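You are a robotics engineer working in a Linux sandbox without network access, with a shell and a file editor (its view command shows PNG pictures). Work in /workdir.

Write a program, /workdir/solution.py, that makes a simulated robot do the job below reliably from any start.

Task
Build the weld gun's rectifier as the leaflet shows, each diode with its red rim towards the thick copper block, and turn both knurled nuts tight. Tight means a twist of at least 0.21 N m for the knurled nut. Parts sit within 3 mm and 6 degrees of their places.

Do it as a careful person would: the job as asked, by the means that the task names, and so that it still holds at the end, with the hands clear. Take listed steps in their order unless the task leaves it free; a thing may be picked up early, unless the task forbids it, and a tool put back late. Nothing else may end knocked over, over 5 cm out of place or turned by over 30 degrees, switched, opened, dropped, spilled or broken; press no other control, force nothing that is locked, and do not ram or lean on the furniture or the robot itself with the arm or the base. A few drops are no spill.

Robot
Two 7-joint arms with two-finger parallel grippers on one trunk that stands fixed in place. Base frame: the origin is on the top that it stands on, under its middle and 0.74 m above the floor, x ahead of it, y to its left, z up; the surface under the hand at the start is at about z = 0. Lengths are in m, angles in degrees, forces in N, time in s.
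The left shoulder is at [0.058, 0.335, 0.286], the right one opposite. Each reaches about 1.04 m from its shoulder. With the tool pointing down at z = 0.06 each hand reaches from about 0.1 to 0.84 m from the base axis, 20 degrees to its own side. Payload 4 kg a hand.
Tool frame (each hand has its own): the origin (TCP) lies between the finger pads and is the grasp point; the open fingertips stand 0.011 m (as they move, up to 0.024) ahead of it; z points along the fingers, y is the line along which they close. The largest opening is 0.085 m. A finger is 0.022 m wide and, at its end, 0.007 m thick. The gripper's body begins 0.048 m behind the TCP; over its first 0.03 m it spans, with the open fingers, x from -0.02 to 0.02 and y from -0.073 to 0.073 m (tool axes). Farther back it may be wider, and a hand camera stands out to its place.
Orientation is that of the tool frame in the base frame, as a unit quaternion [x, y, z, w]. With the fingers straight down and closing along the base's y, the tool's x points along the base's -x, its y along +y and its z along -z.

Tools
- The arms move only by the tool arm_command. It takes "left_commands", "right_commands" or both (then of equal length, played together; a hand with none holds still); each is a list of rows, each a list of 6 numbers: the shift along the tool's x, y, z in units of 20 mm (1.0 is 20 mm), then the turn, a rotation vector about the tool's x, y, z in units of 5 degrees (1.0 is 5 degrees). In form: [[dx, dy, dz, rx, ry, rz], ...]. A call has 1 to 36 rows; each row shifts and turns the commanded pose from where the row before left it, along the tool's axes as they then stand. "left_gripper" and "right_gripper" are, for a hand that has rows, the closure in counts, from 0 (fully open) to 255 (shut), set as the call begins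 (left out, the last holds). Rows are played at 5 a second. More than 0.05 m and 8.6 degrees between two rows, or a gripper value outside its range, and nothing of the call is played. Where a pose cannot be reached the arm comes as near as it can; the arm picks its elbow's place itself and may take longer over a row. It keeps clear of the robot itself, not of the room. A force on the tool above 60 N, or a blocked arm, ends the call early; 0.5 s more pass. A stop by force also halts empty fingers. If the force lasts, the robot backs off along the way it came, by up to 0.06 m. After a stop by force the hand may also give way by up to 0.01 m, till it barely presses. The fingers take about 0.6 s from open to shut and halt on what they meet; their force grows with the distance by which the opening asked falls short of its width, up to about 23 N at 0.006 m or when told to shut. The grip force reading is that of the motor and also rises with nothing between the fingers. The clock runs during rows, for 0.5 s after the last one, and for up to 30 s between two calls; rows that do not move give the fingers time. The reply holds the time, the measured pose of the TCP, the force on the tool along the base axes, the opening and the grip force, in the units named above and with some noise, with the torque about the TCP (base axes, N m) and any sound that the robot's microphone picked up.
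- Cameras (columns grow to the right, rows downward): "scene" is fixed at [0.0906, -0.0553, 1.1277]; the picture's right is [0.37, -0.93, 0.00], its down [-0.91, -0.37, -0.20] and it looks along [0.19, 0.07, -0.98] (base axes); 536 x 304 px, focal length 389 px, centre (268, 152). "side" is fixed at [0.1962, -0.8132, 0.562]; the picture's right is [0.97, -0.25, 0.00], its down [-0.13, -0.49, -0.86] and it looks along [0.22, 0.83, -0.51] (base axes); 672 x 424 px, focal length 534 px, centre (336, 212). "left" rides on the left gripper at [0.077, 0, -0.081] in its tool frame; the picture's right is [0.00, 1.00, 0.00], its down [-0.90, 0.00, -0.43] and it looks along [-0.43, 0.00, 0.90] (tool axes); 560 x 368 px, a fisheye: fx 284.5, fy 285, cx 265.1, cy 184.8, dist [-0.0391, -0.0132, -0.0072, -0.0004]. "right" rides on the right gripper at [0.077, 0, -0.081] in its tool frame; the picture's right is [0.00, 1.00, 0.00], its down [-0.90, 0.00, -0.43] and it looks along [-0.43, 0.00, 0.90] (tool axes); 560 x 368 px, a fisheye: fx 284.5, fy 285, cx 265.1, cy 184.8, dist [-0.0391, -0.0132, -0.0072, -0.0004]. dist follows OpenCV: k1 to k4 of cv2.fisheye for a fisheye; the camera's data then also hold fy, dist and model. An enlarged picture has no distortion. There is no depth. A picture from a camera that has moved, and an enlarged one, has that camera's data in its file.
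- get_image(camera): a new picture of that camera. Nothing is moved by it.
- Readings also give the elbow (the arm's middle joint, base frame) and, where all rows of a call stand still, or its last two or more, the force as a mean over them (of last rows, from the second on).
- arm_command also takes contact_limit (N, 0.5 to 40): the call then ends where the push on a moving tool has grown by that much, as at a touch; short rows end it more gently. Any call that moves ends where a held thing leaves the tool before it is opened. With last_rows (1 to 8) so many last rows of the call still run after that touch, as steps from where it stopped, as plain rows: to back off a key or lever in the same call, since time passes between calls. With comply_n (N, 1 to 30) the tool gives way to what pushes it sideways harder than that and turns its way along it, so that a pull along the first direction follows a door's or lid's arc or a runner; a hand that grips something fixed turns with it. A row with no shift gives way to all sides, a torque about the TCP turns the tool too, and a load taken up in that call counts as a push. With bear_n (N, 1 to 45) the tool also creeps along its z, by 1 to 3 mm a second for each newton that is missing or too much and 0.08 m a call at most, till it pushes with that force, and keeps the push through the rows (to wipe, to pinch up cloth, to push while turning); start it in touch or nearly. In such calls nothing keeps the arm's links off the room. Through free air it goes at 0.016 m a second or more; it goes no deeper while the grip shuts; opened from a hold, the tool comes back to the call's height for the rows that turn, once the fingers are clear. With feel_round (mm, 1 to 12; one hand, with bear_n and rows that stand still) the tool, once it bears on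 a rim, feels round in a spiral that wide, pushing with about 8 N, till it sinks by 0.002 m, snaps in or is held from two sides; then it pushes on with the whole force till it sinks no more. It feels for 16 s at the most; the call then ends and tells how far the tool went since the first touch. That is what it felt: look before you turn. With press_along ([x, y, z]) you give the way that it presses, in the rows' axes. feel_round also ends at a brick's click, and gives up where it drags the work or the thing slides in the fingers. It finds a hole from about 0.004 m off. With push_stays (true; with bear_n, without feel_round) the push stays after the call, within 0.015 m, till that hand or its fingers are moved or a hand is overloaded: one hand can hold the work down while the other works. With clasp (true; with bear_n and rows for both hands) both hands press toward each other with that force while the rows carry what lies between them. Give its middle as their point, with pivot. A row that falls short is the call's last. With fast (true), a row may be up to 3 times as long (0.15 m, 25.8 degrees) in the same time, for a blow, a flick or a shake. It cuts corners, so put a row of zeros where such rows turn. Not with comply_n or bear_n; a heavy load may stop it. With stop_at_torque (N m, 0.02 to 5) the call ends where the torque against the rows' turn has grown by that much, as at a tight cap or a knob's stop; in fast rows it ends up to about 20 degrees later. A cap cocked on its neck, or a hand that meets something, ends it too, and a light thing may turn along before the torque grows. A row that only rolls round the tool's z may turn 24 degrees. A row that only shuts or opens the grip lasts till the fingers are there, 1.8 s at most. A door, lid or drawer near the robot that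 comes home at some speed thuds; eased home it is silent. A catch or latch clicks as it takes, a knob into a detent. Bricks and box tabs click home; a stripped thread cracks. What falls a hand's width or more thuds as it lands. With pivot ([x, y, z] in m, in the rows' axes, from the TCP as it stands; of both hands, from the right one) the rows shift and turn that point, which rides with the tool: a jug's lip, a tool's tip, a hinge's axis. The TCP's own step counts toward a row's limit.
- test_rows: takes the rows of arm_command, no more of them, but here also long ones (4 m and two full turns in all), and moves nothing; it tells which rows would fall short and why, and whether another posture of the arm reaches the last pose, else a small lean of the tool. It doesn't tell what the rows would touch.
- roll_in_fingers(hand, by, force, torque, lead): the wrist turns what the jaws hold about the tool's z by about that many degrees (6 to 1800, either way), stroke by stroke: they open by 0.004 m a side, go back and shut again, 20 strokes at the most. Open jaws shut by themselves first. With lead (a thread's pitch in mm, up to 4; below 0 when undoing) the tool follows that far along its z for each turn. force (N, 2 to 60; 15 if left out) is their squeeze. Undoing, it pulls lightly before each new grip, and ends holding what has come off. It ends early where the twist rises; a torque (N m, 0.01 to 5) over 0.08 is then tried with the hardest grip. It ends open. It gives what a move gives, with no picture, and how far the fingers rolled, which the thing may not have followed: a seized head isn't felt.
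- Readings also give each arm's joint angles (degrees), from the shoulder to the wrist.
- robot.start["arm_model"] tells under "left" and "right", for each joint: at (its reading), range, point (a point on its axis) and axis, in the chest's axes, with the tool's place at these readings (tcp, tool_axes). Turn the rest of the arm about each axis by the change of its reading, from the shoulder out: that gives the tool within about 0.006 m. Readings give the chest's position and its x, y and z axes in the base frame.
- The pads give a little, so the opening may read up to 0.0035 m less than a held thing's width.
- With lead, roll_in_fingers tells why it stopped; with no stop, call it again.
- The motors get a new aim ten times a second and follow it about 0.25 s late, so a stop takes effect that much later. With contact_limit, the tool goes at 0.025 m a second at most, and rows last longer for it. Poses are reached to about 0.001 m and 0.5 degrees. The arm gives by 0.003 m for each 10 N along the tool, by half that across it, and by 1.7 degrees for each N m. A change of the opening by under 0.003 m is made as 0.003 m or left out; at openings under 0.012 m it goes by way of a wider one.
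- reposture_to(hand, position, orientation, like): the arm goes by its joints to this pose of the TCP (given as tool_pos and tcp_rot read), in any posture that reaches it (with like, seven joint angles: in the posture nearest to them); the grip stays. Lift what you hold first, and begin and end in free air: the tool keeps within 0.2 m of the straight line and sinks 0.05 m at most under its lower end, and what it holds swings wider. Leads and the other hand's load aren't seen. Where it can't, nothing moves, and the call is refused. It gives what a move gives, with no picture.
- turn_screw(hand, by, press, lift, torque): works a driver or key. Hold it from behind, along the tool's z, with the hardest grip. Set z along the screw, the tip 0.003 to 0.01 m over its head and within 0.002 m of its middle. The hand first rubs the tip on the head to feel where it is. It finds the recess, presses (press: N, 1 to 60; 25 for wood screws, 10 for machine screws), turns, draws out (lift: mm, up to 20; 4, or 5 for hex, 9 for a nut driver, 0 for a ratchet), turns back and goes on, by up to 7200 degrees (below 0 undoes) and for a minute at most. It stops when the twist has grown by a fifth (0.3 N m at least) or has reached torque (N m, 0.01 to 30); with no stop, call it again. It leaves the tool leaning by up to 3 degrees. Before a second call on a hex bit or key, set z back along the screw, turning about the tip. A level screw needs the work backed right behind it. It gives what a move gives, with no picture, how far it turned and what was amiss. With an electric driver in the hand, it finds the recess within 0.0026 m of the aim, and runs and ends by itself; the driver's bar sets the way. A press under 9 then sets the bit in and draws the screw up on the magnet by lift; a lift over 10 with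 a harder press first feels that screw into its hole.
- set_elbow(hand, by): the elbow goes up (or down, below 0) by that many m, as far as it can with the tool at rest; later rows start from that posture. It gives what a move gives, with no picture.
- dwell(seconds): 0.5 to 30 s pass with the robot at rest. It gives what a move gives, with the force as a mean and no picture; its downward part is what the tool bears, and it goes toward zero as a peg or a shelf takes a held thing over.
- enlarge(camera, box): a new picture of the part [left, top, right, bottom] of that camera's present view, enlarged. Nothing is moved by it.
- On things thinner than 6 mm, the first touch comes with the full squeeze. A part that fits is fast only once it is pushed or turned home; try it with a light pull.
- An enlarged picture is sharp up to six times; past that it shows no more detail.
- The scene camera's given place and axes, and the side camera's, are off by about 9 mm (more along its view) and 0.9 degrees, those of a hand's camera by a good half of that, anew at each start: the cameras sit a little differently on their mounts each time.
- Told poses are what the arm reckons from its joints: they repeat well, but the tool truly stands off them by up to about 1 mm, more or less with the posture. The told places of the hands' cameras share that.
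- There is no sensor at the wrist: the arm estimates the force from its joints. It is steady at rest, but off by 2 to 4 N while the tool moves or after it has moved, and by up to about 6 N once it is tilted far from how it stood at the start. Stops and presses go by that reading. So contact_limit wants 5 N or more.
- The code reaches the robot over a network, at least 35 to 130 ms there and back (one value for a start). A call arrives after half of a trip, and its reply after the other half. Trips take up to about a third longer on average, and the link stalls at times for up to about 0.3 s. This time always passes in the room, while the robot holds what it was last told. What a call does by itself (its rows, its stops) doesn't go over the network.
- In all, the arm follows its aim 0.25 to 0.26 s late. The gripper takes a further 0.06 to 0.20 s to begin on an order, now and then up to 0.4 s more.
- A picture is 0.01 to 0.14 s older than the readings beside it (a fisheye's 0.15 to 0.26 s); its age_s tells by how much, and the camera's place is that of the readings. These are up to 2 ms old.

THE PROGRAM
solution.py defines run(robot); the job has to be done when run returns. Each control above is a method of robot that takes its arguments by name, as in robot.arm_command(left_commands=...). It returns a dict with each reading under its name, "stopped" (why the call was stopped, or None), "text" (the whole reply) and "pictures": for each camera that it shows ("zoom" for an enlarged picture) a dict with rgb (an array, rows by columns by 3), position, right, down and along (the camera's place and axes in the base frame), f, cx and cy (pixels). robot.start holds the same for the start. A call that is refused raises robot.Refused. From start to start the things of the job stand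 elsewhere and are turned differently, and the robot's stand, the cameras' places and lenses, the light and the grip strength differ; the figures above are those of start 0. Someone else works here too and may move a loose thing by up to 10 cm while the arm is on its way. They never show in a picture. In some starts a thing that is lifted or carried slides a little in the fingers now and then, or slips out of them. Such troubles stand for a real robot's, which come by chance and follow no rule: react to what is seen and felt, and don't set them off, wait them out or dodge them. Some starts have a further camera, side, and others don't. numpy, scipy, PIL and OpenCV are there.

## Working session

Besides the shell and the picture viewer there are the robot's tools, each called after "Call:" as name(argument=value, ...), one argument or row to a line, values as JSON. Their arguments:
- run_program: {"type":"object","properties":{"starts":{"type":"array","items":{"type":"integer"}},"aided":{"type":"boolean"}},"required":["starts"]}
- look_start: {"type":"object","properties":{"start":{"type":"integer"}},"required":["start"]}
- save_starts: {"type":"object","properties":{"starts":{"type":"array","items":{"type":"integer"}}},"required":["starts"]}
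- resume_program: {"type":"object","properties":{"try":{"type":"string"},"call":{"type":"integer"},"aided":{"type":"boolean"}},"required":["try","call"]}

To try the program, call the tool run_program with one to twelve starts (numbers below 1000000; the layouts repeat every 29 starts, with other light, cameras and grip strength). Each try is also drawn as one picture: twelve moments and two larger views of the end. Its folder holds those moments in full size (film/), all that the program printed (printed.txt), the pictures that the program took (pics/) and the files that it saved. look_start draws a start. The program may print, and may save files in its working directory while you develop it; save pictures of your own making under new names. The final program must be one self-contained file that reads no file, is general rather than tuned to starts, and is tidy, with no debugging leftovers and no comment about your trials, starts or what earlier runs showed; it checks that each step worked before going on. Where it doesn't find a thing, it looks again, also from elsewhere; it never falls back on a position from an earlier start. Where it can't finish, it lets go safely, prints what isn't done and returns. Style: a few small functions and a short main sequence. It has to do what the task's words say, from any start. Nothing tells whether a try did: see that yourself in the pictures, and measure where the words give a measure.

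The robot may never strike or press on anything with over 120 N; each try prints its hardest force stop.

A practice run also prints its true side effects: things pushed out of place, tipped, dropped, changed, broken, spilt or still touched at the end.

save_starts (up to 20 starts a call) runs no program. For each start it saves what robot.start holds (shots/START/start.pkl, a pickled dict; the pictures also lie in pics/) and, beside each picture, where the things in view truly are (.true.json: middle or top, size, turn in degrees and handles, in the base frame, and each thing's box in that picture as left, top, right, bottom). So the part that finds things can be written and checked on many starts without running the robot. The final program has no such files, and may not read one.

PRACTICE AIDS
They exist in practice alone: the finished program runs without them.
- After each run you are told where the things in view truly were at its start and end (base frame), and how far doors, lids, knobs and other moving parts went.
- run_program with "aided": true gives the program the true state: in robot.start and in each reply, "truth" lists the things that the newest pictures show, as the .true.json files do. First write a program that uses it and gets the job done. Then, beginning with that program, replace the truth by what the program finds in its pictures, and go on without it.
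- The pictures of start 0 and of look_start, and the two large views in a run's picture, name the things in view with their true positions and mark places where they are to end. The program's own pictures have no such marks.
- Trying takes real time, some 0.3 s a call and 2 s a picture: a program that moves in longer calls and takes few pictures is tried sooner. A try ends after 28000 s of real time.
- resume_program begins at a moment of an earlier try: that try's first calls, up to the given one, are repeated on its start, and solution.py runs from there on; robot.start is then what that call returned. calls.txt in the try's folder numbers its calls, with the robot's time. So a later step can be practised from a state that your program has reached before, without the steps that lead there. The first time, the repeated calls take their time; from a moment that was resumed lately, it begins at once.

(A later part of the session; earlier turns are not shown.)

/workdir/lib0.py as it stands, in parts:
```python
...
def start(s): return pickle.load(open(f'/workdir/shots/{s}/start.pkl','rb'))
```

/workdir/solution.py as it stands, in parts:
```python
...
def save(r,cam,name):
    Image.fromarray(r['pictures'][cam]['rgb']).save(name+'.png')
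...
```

View /workdir/tmp/ov0.png

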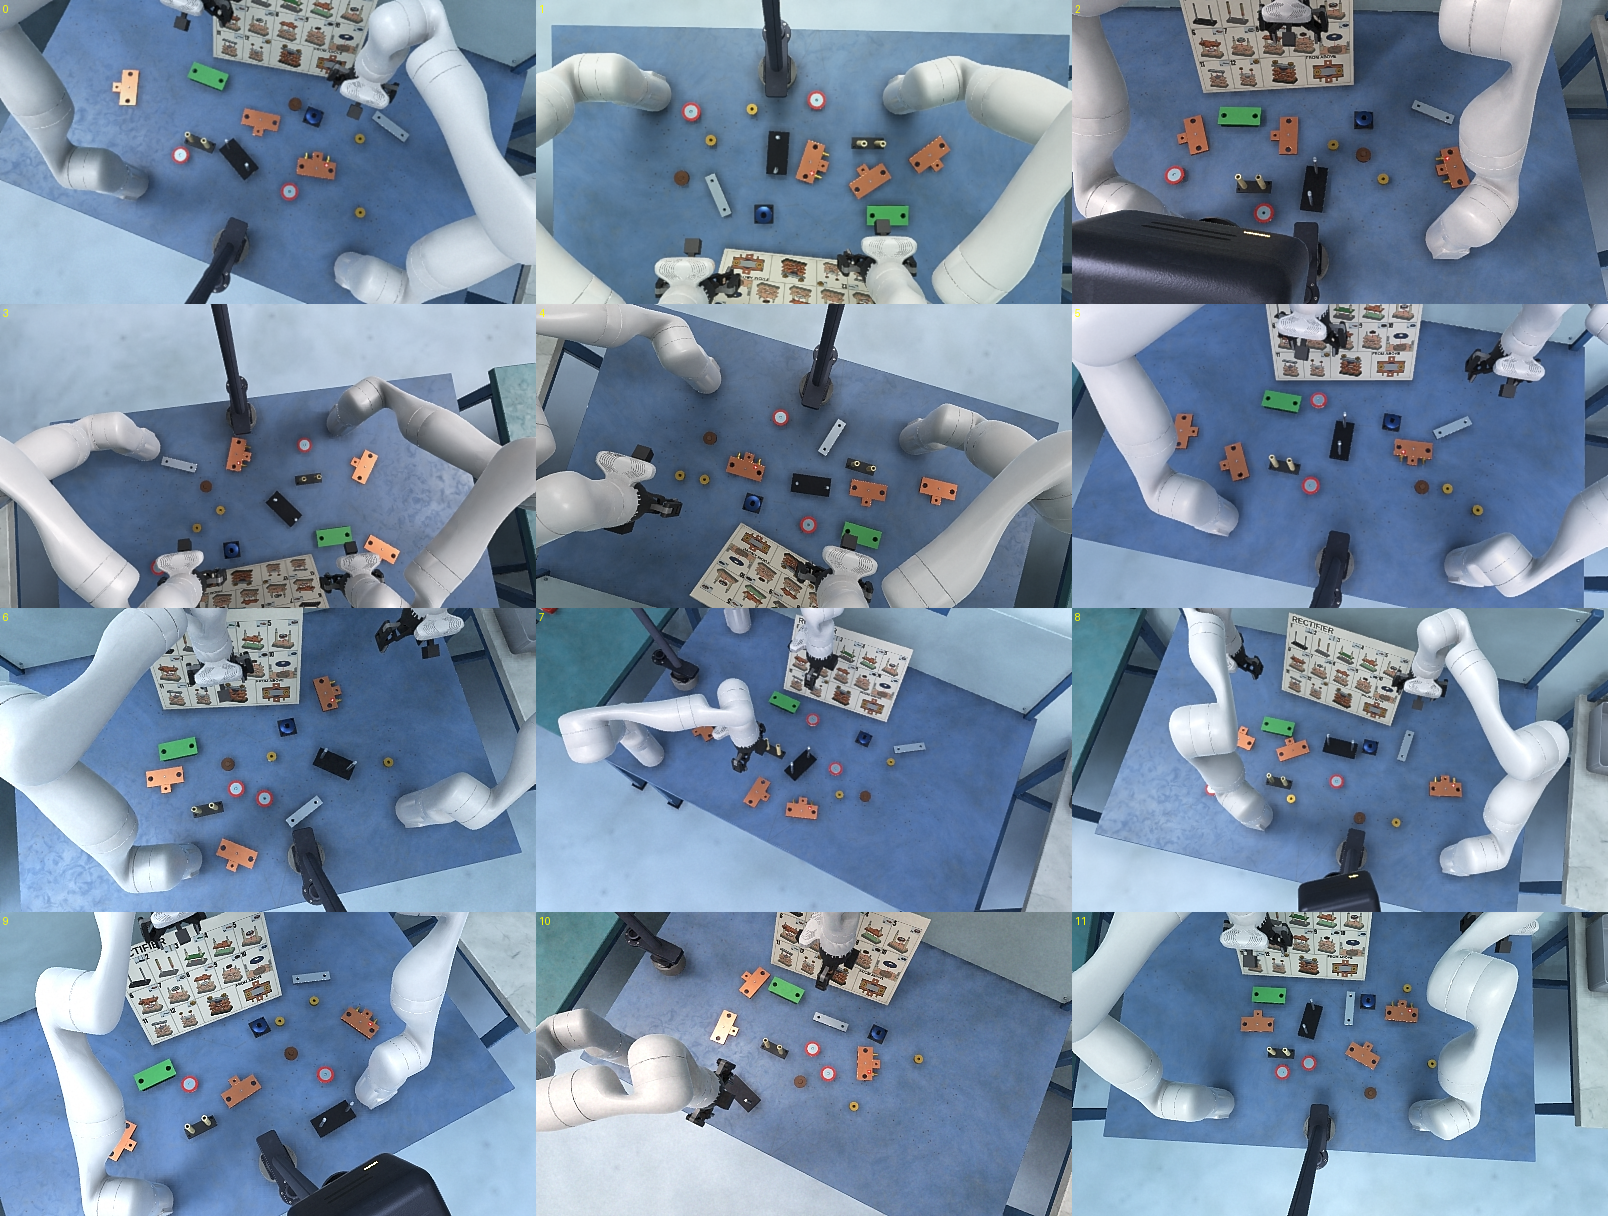

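View /workdir/tmp/ov1.png

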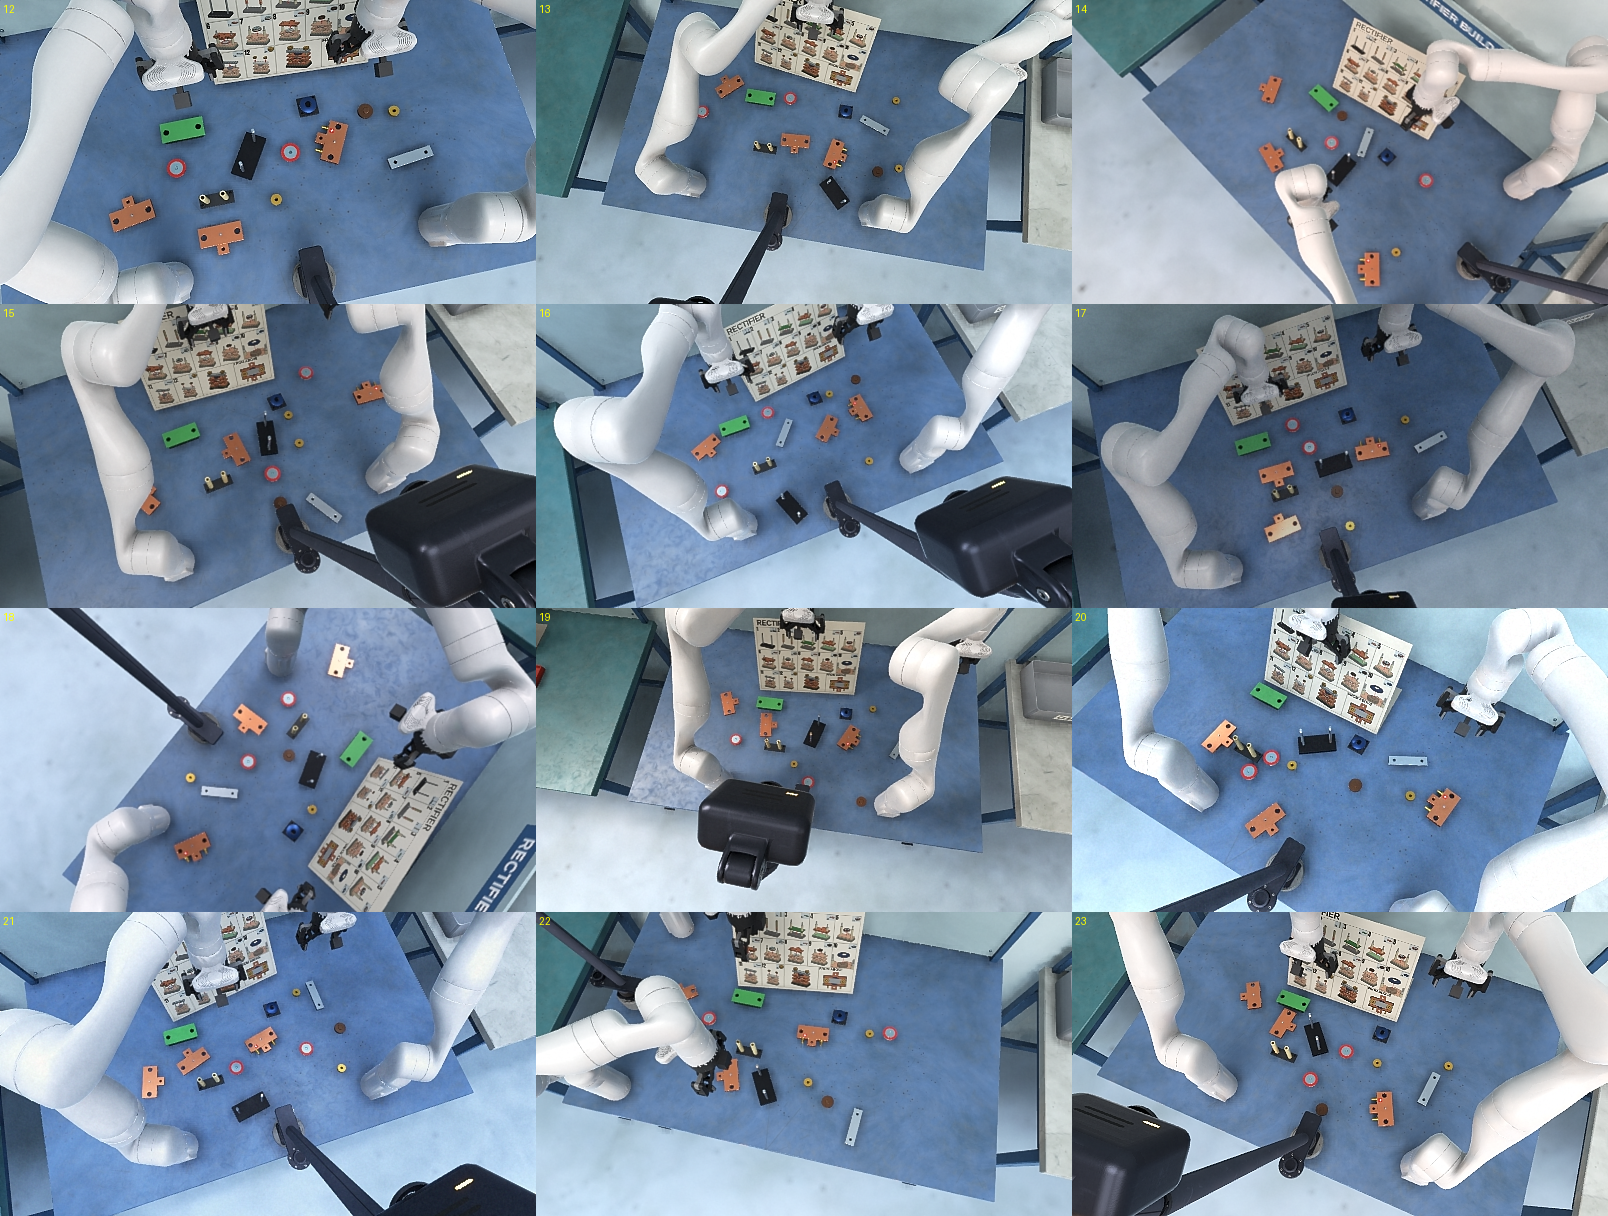

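Call:
run_program(
  starts=[0],
  aided=true,
)

```text
start 0: the program ran to its end; ended at 10 s after 16 calls; force stops 0; side effects: none; picture: runs/003_start0/film.png
truly, at the start (base frame, m): tie plate middle [0.232, 0.073, 0.056], turned 62.0 degrees; insulating sleeve middle [0.235, 0.219, 0.043], turned -90.0 degrees; insulating sleeve middle [0.235, 0.171, 0.043], turned -90.0 degrees; insulating board middle [0.43, 0.25, 0.016], turned -90.0 degrees; thin copper plate middle [0.352, 0.054, 0.006], turned 99.0 degrees; welding diode middle [0.182, 0.232, 0.007], turned 1.0 degrees; thick copper block middle [0.299, -0.142, 0.008], turned 103.0 degrees; welding diode middle [0.197, -0.096, 0.007], turned 123.0 degrees; thin copper plate middle [0.31, 0.467, 0.006], turned 20.0 degrees; thrust puck middle [0.446, -0.021, 0.007], turned 75.0 degrees; disc spring middle [0.43, -0.085, 0.017], turned -90.0 degrees; steel yoke middle [0.484, -0.306, 0.006], turned -108.0 degrees; knurled nut middle [0.414, -0.233, 0.009], turned -71.0 degrees; knurled nut middle [0.214, -0.302, 0.009], turned -146.0 degrees; leaflet middle [0.63, 0.074, 0.133], turned -79.0 degrees
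truly, at the end (base frame, m): tie plate middle [0.232, 0.073, 0.056], turned 62.0 degrees; insulating sleeve middle [0.235, 0.219, 0.043], turned -90.0 degrees; insulating sleeve middle [0.235, 0.171, 0.043], turned -90.0 degrees; insulating board middle [0.43, 0.25, 0.016], turned -90.0 degrees; thin copper plate middle [0.352, 0.054, 0.006], turned 99.0 degrees; welding diode middle [0.182, 0.232, 0.007], turned 1.0 degrees; thick copper block middle [0.299, -0.142, 0.008], turned 103.0 degrees; welding diode middle [0.197, -0.096, 0.007], turned 123.0 degrees; thin copper plate middle [0.31, 0.467, 0.006], turned 20.0 degrees; thrust puck middle [0.446, -0.021, 0.007], turned 75.0 degrees; disc spring middle [0.43, -0.085, 0.017], turned -90.0 degrees; steel yoke middle [0.484, -0.306, 0.006], turned -108.0 degrees; knurled nut middle [0.414, -0.233, 0.009], turned -71.0 degrees; knurled nut middle [0.214, -0.302, 0.009], turned -146.0 degrees; leaflet middle [0.63, 0.074, 0.133], turned -79.0 degrees
rist_force: [-1.3, -1.1, -2.1]
left_ft_torque: [0.08, -0.2, -0.07]
left_gripper_width: 0.0853
left_gripper_force: 0.1
left_joint angles: [-92.3, 42.3, -121.2, 102.8, 35.9, 100.0, 150.3]
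left_elbow: [0.034, 0.609, 0.6009]
right_tool_pos: [0.4195, 0.0301, 0.2695]
right_tcp_rot: [-0.096, 0.98, 0.014, 0.172]
right_wrist_force: [0.3, 0.4, -0.4]
right_ft_torque: [-0.05, 0.0, 0.06]
right_gripper_width: 0.0853
right_gripper_force: 0.0
right_joint angles: [26.0, 23.7, -38.6, 93.0, 35.2, 59.3, 114.6]
right_elbow: [0.2121, -0.2629, 0.6733]
chest position: [-0.0001, 0.0, 0.2858]
chest axes: [[1.0, 0.0, 0.0], [0.0, 1.0, 0.0], [0.0, 0.0, 1.0]]
taken ['right']
t: 8.8
left_tool_pos: [0.3003, 0.4504, 0.35]
left_tcp_rot: [0.001, 1.0, -0.001, 0.002]
left_wrist_force: [-1.4, -1.3, -2.1]
left_ft_torque: [0.11, -0.21, -0.07]
left_gripper_width: 0.0853
left_gripper_force: 0.0
left_joint angles: [-92.3, 42.4, -121.2, 102.8, 35.9, 100.0, 150.3]
left_elbow: [0.034, 0.6089, 0.6]
right_tool_pos: [0.4201, 0.0304, 0.3001]
right_tcp_rot: [-0.089, 0.92, 0.035, 0.381]
right_wrist_force: [0.3, 0.6, -0.8]
right_ft_torque: [0.09, -0.03, 0.15]
right_gripper_width: 0.0853
right_gripper_force: 0.0
right_joint angles: [59.3, 12.9, -7.3, 111.5, 60.2, 44.1, 83.8]
right_elbow: [0.112, -0.253, 0.6959]
chest position: [-0.0001, 0.0, 0.2858]
chest axes: [[1.0, 0.0, 0.0], [0.0, 1.0, 0.0], [0.0, 0.0, 1.0]]
{'position': array([0.3104, 0.0084, 0.3033]), 'right': array([-0.1886,  0.9821, -0.0024]), 'down': array([0.3274, 0.0653, 0.9426]), 'along': array([ 0.9258,  0.177 , -0.3337]), 'f': 835.3, 'cx': -226.6, 'cy': 201.2, 'age_s': 0.199} (560, 560, 3)
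t: 10.2
left_tool_pos: [0.3003, 0.4504, 0.35]
left_tcp_rot: [0.001, 1.0, -0.001, 0.002]
left_wrist_force: [-1.4, -1.3, -2.1]
left_mean force: [-1.45, -1.27, -2.08]
left_ft_torque: [0.12, -0.21, -0.06]
left_gripper_width: 0.0853
left_gripper_force: 0.1
left_joint angles: [-92.3, 42.4, -121.2, 102.8, 35.9, 99.9, 150.3]
left_elbow: [0.034, 0.6089, 0.6]
right_tool_pos: [0.4202, 0.0304, 0.2999]
right_tcp_rot: [-0.088, 0.92, 0.035, 0.381]
right_wrist_force: [0.3, 0.6, -0.7]
right_mean force: [0.28, 0.59, -0.72]
right_ft_torque: [0.08, -0.02, 0.14]
right_gripper_width: 0.0853
right_gripper_force: 0.1
right_joint angles: [59.2, 12.9, -7.4, 111.5, 60.2, 44.1, 83.8]
right_elbow: [0.112, -0.253, 0.6959]
right joints allow a turn about the tool's z of: [350.0, -90.0]
chest position: [-0.0001, 0.0, 0.2858]
chest axes: [[1.0, 0.0, 0.0], [0.0, 1.0, 0.0], [0.0, 0.0, 1.0]] []
```

```bash
cd /workdir; ls -R runs/003_start0 | head -80; head -20 runs/003_start0/printed.txt; cat runs/003_start0/calls.txt; cat runs/003_start0/pics/*zoom.json | head
```

```text
runs/003_start0:
calls.txt
film
film.png
pics
printed.txt
solution.py

runs/003_start0/film:
00_0s.png
01_0s.png
02_0s.png
03_6s.png
04_6s.png
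05_6s.png
06_6s.png
07_6s.png
08_6s.png
09_10s.png
10_10s.png
11_10s.png

runs/003_start0/pics:
000_left.json
000_left.png
000_right.json
000_right.png
000_scene.json
000_scene.png
000_side.json
000_side.png
001_zoom.json
001_zoom.png
005_right.json
005_right.png
007_right.json
007_right.png
008_zoom.json
008_zoom.png
009_zoom.json
009_zoom.png
010_zoom.json
010_zoom.png
011_zoom.json
011_zoom.png
012_zoom.json
012_zoom.png
013_zoom.json
013_zoom.png
014_zoom.json
014_zoom.png
015_zoom.json
015_zoom.png
016_zoom.json
016_zoom.png
['Refused', 'start']
1.93 times; it has an f, cx and cy of its own
{'position': array([ 0.1962, -0.8132,  0.562 ]), 'right': array([ 0.968 , -0.2509,  0.    ]), 'down': array([-0.1281, -0.4942, -0.8599]), 'along': array([ 0.2158,  0.8324, -0.5105]), 'f': 1029.9, 'cx': 121.1, 'cy': 302.6, 'age_s': 0.081} (424, 672, 3)
t: 4.3
left_tool_pos: [0.3005, 0.4503, 0.3499]
left_tcp_rot: [0.001, 1.0, -0.002, -0.003]
left_wrist_force: [-2.9, -1.3, -1.8]
left_ft_torque: [0.24, -0.47, -0.06]
left_gripper_width: 0.0853
left_gripper_force: 0.1
left_joint angles: [-91.8, 42.3, -120.6, 102.4, 35.7, 100.2, 150.5]
left_elbow: [0.036, 0.6089, 0.601]
right_tool_pos: [0.4348, -0.1486, 0.2741]
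right_tcp_rot: [0.0, 1.0, 0.0, -0.001]
right_wrist_force: [0.0, 0.0, 0.0]
right_ft_torque: [-0.03, 0.0, 0.01]
right_gripper_width: 0.0853
right_gripper_force: 0.1
right_joint angles: [-2.8, 21.3, -39.8, 91.9, 14.1, 72.0, 140.6]
right_elbow: [0.208, -0.3439, 0.6789]
1 0.1 s enlarge
2 4.3 s reposture_to
3 6.4 s reposture_to
4 6.4 s get_image
5 8.8 s reposture_to
6 8.8 s get_image
7 8.9 s enlarge
8 9.0 s enlarge
9 9.1 s enlarge
10 9.1 s enlarge
11 9.2 s enlarge
12 9.3 s enlarge
13 9.3 s enlarge
14 9.4 s enlarge
15 9.5 s enlarge
16 10.2 s arm_command
{"position": [0.1962, -0.8132, 0.562], "right": [0.968, -0.2509, 0.0], "down": [-0.1281, -0.4942, -0.8599], "along": [0.2158, 0.8324, -0.5105], "f": 1029.9, "cx": 121.1, "cy": 302.6, "age_s": 0.081}{"position": [0.3103, 0.0084, 0.3034], "right": [-0.1887, 0.982, -0.0022], "down": [0.327, 0.0651, 0.9428], "along": [0.9259, 0.1772, -0.3334], "f": 764.6, "cx": 658.7, "cy": 781.3, "age_s": 0.199}{"position": [0.3104, 0.0084, 0.3034], "right": [-0.1887, 0.982, -0.0023], "down": [0.3271, 0.0651, 0.9427], "along": [0.9259, 0.1771, -0.3334], "f": 945.6, "cx": 677.5, "cy": 519.1, "age_s": 0.209}{"position": [0.3104, 0.0084, 0.3034], "right": [-0.1886, 0.9821, -0.0023], "down": [0.3271, 0.0651, 0.9427], "along": [0.9259, 0.1771, -0.3335], "f": 997.0, "cx": 683.9, "cy": 195.2, "age_s": 0.213}{"position": [0.3104, 0.0084, 0.3034], "right": [-0.1886, 0.9821, -0.0023], "down": [0.3272, 0.0652, 0.9427], "along": [0.9259, 0.177, -0.3336], "f": 984.0, "cx": 189.5, "cy": 853.1, "age_s": 0.216}{"position": [0.3104, 0.0084, 0.3034], "right": [-0.1886, 0.9821, -0.0024], "down": [0.3272, 0.0652, 0.9427], "along": [0.9259, 0.177, -0.3336], "f": 1130.6, "cx": 190.6, "cy": 536.8, "age_s": 0.219}{"position": [0.3104, 0.0084, 0.3033], "right": [-0.1886, 0.9821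, -0.0024], "down": [0.3273, 0.0652, 0.9427], "along": [0.9259, 0.177, -0.3337], "f": 1170.2, "cx": 190.9, "cy": 191.2, "age_s": 0.213}{"position": [0.3104, 0.0084, 0.3033], "right": [-0.1886, 0.9821, -0.0024], "down": [0.3273, 0.0652, 0.9427], "along": [0.9259, 0.177, -0.3337], "f": 571.6, "cx": -161.8, "cy": 706.7, "age_s": 0.226}{"position": [0.3104, 0.0084, 0.3033], "right": [-0.1886, 0.9821, -0.0024], "down": [0.3273, 0.0652, 0.9426], "along": [0.9258, 0.177, -0.3337], "f": 775.6, "cx": -210.0, "cy": 497.1, "age_s": 0.229}{"position": [0.3104, 0.0084, 0.3033], "right": [-0.1886, 0.9821, -0.0024], "down": [0.3274, 0.0653, 0.9426], "along": [0.9258, 0.177, -0.3337], "f": 835.3, "cx": -226.6, "cy": 201.2, "age_s": 0.199}
```

View /workdir/runs/003_start0/pics/007_right.png

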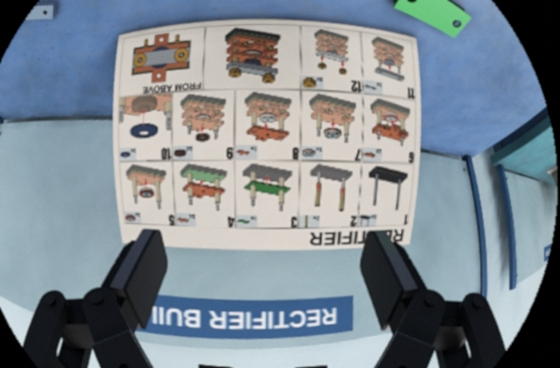

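```bash
cd /workdir; cat > mont.py <<'E'
import sys
from PIL import Image, ImageDraw
def mont(files,out,cols,scale=1.0,labels=None):
    ims=[Image.open(f).convert('RGB') if isinstance(f,str) else Image.fromarray(f) for f in files]
    ims=[i.resize((int(i.width*scale),int(i.height*scale)),Image.LANCZOS) for i in ims]
    w=max(i.width for i in ims);h=max(i.height for i in ims)
    W=Image.new('RGB',(w*cols,h*((len(ims)+cols-1)//cols)))
    for k,i in enumerate(ims):
        t=labels[k] if labels else (files[k].split('/')[-1] if isinstance(files[k],str) else str(k))
        ImageDraw.Draw(i).text((3,3),t,fill='yellow'); W.paste(i,(k%cols*w,k//cols*h))
    W.save(out)
if __name__=='__main__':
    mont(sys.argv[4:],sys.argv[1],int(sys.argv[2]),float(sys.argv[3]))
E
cd runs/003_start0/pics; python3 /workdir/mont.py /workdir/tmp/m.png 3 0.9 008_zoom.png 011_zoom.png 014_zoom.png 009_zoom.png 012_zoom.png 015_zoom.png 010_zoom.png 013_zoom.png 016_zoom.png
```

```text
(no output)
```

View /workdir/tmp/m.png

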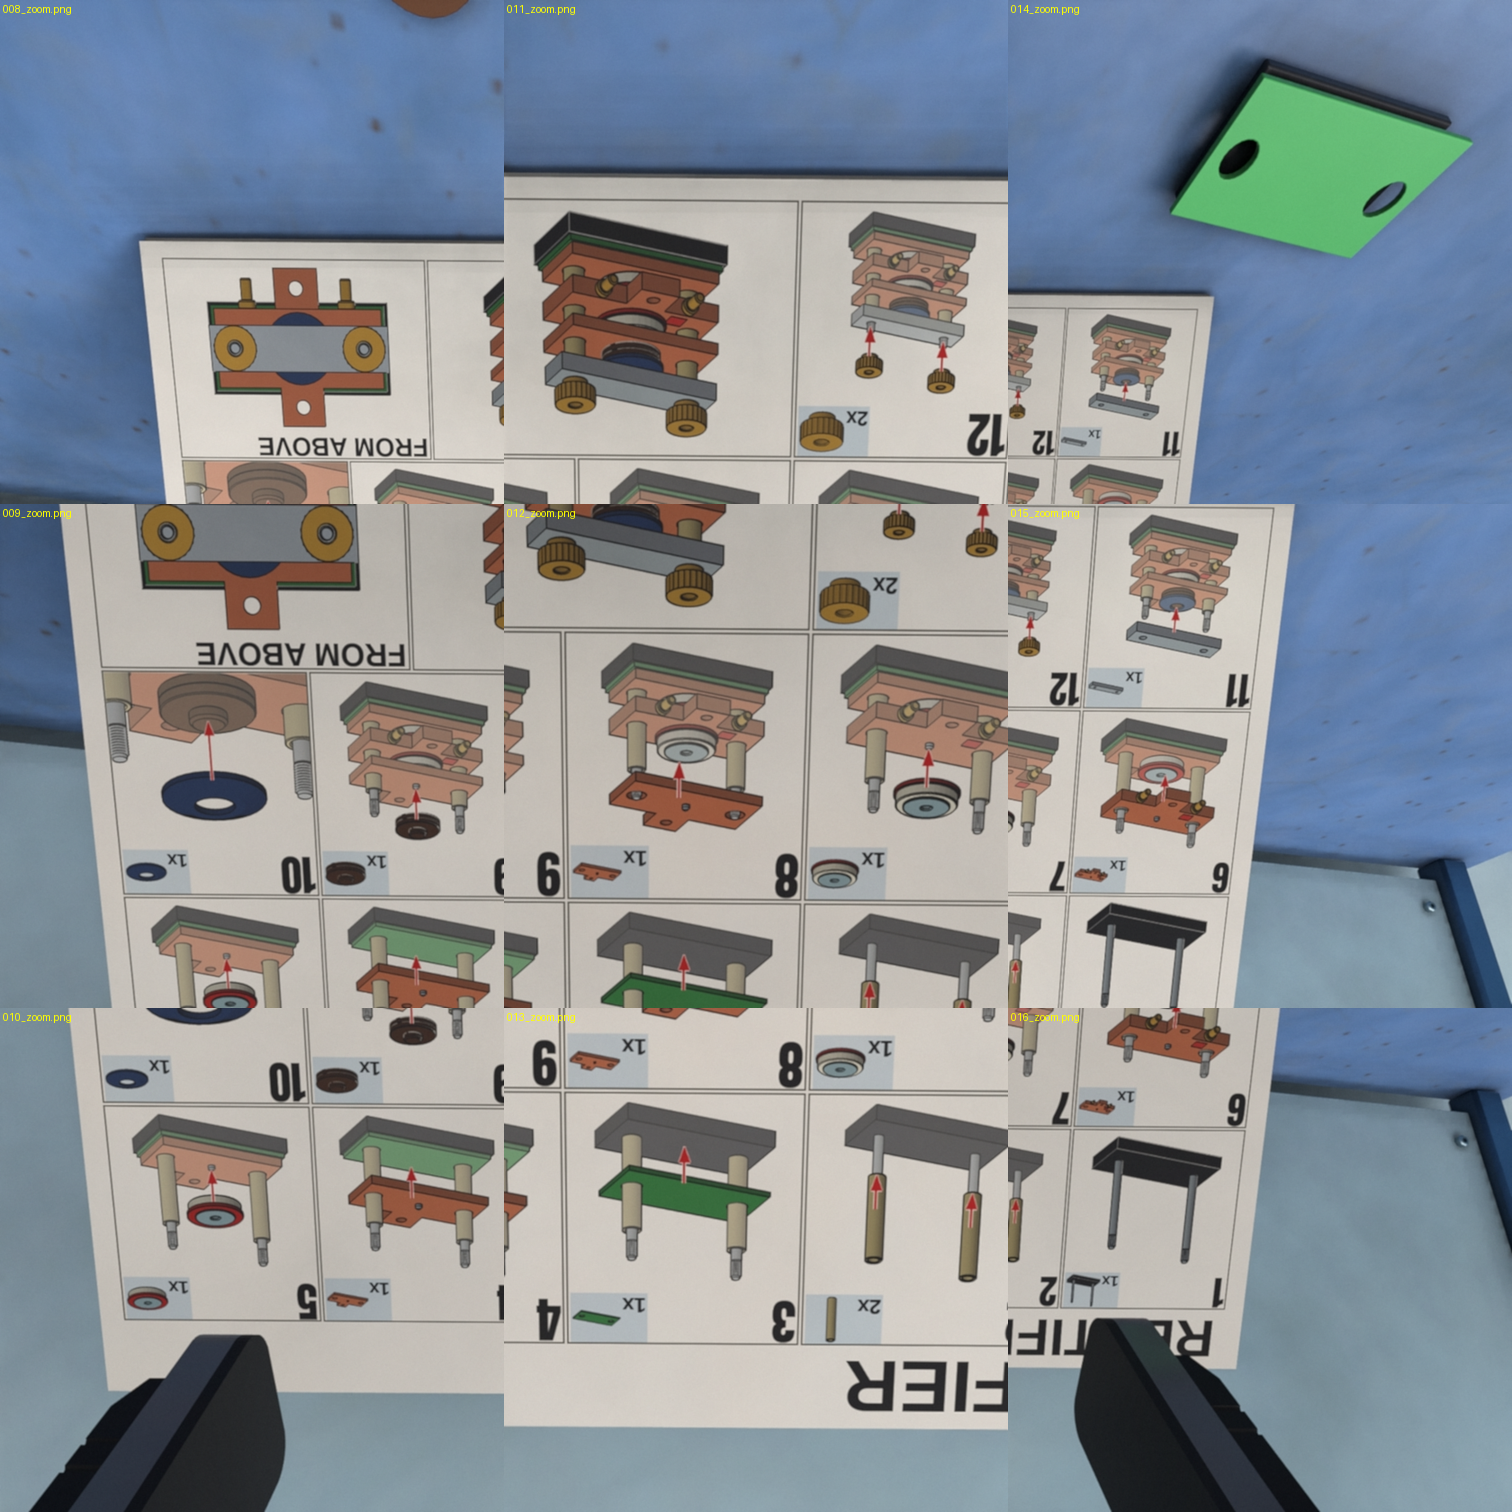

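```bash
cd /workdir; cat > solution.py <<'E'
import numpy as np, cv2
from PIL import Image
from scipy.spatial.transform import Rotation as R
DOWN=R.from_quat([0,1,0,0])
def ori(yaw,pitch=0): return R.from_euler('z',yaw,degrees=True)*R.from_euler('y',-pitch,degrees=True)*DOWN
def proj(p,P):
    d=np.array(P)-p['position']; v=np.array([d@p['right'],d@p['down'],d@p['along']])
    r=np.hypot(v[0],v[1]); th=np.arctan2(r,v[2]); k=p['dist']
    td=th*(1+k[0]*th**2+k[1]*th**4+k[2]*th**6+k[3]*th**8)
    return np.array([p['f']*td*v[0]/r+p['cx'],p['fy']*td*v[1]/r+p['cy']])
def run(robot):
    r=robot.reposture_to(hand='left',position=[0.3,0.45,0.35],orientation=[0,1,0,0])
    r=robot.reposture_to(hand='right',position=[0.42,0.03,0.30],orientation=list(ori(11,45).as_quat()))
    for (x,y) in [(160,55),(252,55),(333,55),(385,62),(145,118),(205,118),(268,120),(333,120),(390,123),(148,195),(205,195),(268,195),(330,195),(385,195)]:
        w=36 if (x,y)!=(160,55) else 45
        r=robot.enlarge(camera='right',box=[x-w,y-w,x+w,y+w])
    print(r['text'])
    r=robot.reposture_to(hand='right',position=[0.35,-0.1,0.25],orientation=list(ori(0,0).as_quat()))
    T={'tie':[0.232,0.073,0.05],'plate':[0.352,0.054,0.006],'block':[0.299,-0.142,0.008],'diode':[0.197,-0.096,0.007],'puck':[0.446,-0.021,0.007],'spring':[0.43,-0.085,0.017],'yoke':[0.484,-0.306,0.006],'nut':[0.414,-0.233,0.009],'sleeve':[0.235,0.195,0.04],'board':[0.43,0.25,0.016]}
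    for n,P in T.items():
        P=np.array(P)
        pos=P+[0.04,0,0]; pos[2]=0.2
        r=robot.reposture_to(hand='right',position=list(pos),orientation=list(ori(0,0).as_quat()))
        robot.dwell(seconds=0.5)
        r=robot.get_image(camera='right'); p=r['pictures']['right']
        u=proj(p,P); w=90 if n in('tie','plate','block','yoke','sleeve','board') else 46
        r=robot.enlarge(camera='right',box=[int(u[0]-w),int(u[1]-w),int(u[0]+w),int(u[1]+w)])
        print(n,r['text'],u)
    r=robot.reposture_to(hand='right',position=[0.35,-0.3,0.3],orientation=list(ori(0,0).as_quat()))
    p=robot.start['pictures']['side']
    for n,P in T.items():
        d=np.array(P)-p['position']; v=np.array([d@p['right'],d@p['down'],d@p['along']])
        u=v[:2]/v[2]*p['f']+[p['cx'],p['cy']]
        r=robot.enlarge(camera='side',box=[int(u[0]-56),int(u[1]-35),int(u[0]+56),int(u[1]+35)])
E
```

```text
(no output)
```

Call:
run_program(
  starts=[0],
)

```text
start 0: the program crashed; ended at 43 s after 54 calls; force stops 0; side effects: none; picture: runs/004_start0/film.png
truly, at the start (base frame, m): tie plate middle [0.232, 0.073, 0.056], turned 62.0 degrees; insulating sleeve middle [0.235, 0.219, 0.043], turned -90.0 degrees; insulating sleeve middle [0.235, 0.171, 0.043], turned -90.0 degrees; insulating board middle [0.43, 0.25, 0.016], turned -90.0 degrees; thin copper plate middle [0.352, 0.054, 0.006], turned 99.0 degrees; welding diode middle [0.182, 0.232, 0.007], turned 1.0 degrees; thick copper block middle [0.299, -0.142, 0.008], turned 103.0 degrees; welding diode middle [0.197, -0.096, 0.007], turned 123.0 degrees; thin copper plate middle [0.31, 0.467, 0.006], turned 20.0 degrees; thrust puck middle [0.446, -0.021, 0.007], turned 75.0 degrees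; disc spring middle [0.43, -0.085, 0.017], turned -90.0 degrees; steel yoke middle [0.484, -0.306, 0.006], turned -108.0 degrees; knurled nut middle [0.414, -0.233, 0.009], turned -71.0 degrees; knurled nut middle [0.214, -0.302, 0.009], turned -146.0 degrees; leaflet middle [0.63, 0.074, 0.133], turned -79.0 degrees
truly, at the end (base frame, m): tie plate middle [0.232, 0.073, 0.056], turned 62.0 degrees; insulating sleeve middle [0.235, 0.219, 0.043], turned -90.0 degrees; insulating sleeve middle [0.235, 0.171, 0.043], turned -90.0 degrees; insulating board middle [0.43, 0.25, 0.016], turned -90.0 degrees; thin copper plate middle [0.352, 0.054, 0.006], turned 99.0 degrees; welding diode middle [0.182, 0.232, 0.007], turned 1.0 degrees; thick copper block middle [0.299, -0.142, 0.008], turned 103.0 degrees; welding diode middle [0.197, -0.096, 0.007], turned 123.0 degrees; thin copper plate middle [0.31, 0.467, 0.006], turned 20.0 degrees; thrust puck middle [0.446, -0.021, 0.007], turned 75.0 degrees; disc spring middle [0.43, -0.085, 0.017], turned -90.0 degrees; steel yoke middle [0.484, -0.306, 0.006], turned -108.0 degrees; knurled nut middle [0.414, -0.233, 0.009], turned -71.0 degrees; knurled nut middle [0.214, -0.302, 0.009], turned -146.0 degrees; leaflet middle [0.63, 0.074, 0.133], turned -79.0 degrees
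6.08 times; it has an f, cx and cy of its own
tie 2.53 times; it has an f, cx and cy of its own [266.39024361 103.76013676]
plate 2.49 times; it has an f, cx and cy of its own [265.7901464  96.7600639]
block 2.49 times; it has an f, cx and cy of its own [265.14811382  96.5424101 ]
diode 5.27 times; it has an f, cx and cy of its own [265.55376332  95.91457914]
puck 5.29 times; it has an f, cx and cy of its own [266.40899631  96.47289371]
spring 5.31 times; it has an f, cx and cy of its own [266.3574693   97.98816712]
yoke 2.49 times; it has an f, cx and cy of its own [265.8972018   96.59702537]
nut 5.31 times; it has an f, cx and cy of its own [265.61302152  97.2669786 ]
sleeve 2.51 times; it has an f, cx and cy of its own [265.57161508 100.79259911]
Traceback (most recent call last):
  File "solution.py", line 23, in run
    r=robot.reposture_to(hand='right',position=list(pos),orientation=list(ori(0,0).as_quat()))
Refused: it found no way there; nothing moved
```

```bash
cd /workdir/runs/004_start0/pics; ls *zoom.png | tr '\n' ' '; python3 - <<'E'
import sys,glob; sys.path.insert(0,'/workdir')
from mont import mont
import numpy as np
from PIL import Image
f=sorted(glob.glob('*zoom.png'))
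L=[np.array(Image.open(x).convert('RGB'))[::-1,::-1].copy() for x in f[:14]]
mont([L[i] for i in (0,1,2,4,5,6)],'/workdir/tmp/l1.png',3)
mont([L[i] for i in (7,8,9,10,11,12)],'/workdir/tmp/l2.png',3)
mont(f[14:],'/workdir/tmp/l3.png',3)
E
```

```text
004_zoom.png 005_zoom.png 006_zoom.png 007_zoom.png 008_zoom.png 009_zoom.png 010_zoom.png 011_zoom.png 012_zoom.png 013_zoom.png 014_zoom.png 015_zoom.png 016_zoom.png 017_zoom.png 023_zoom.png 027_zoom.png 032_zoom.png 036_zoom.png 041_zoom.png 045_zoom.png 050_zoom.png 054_zoom.png 059_zoom.png 
```

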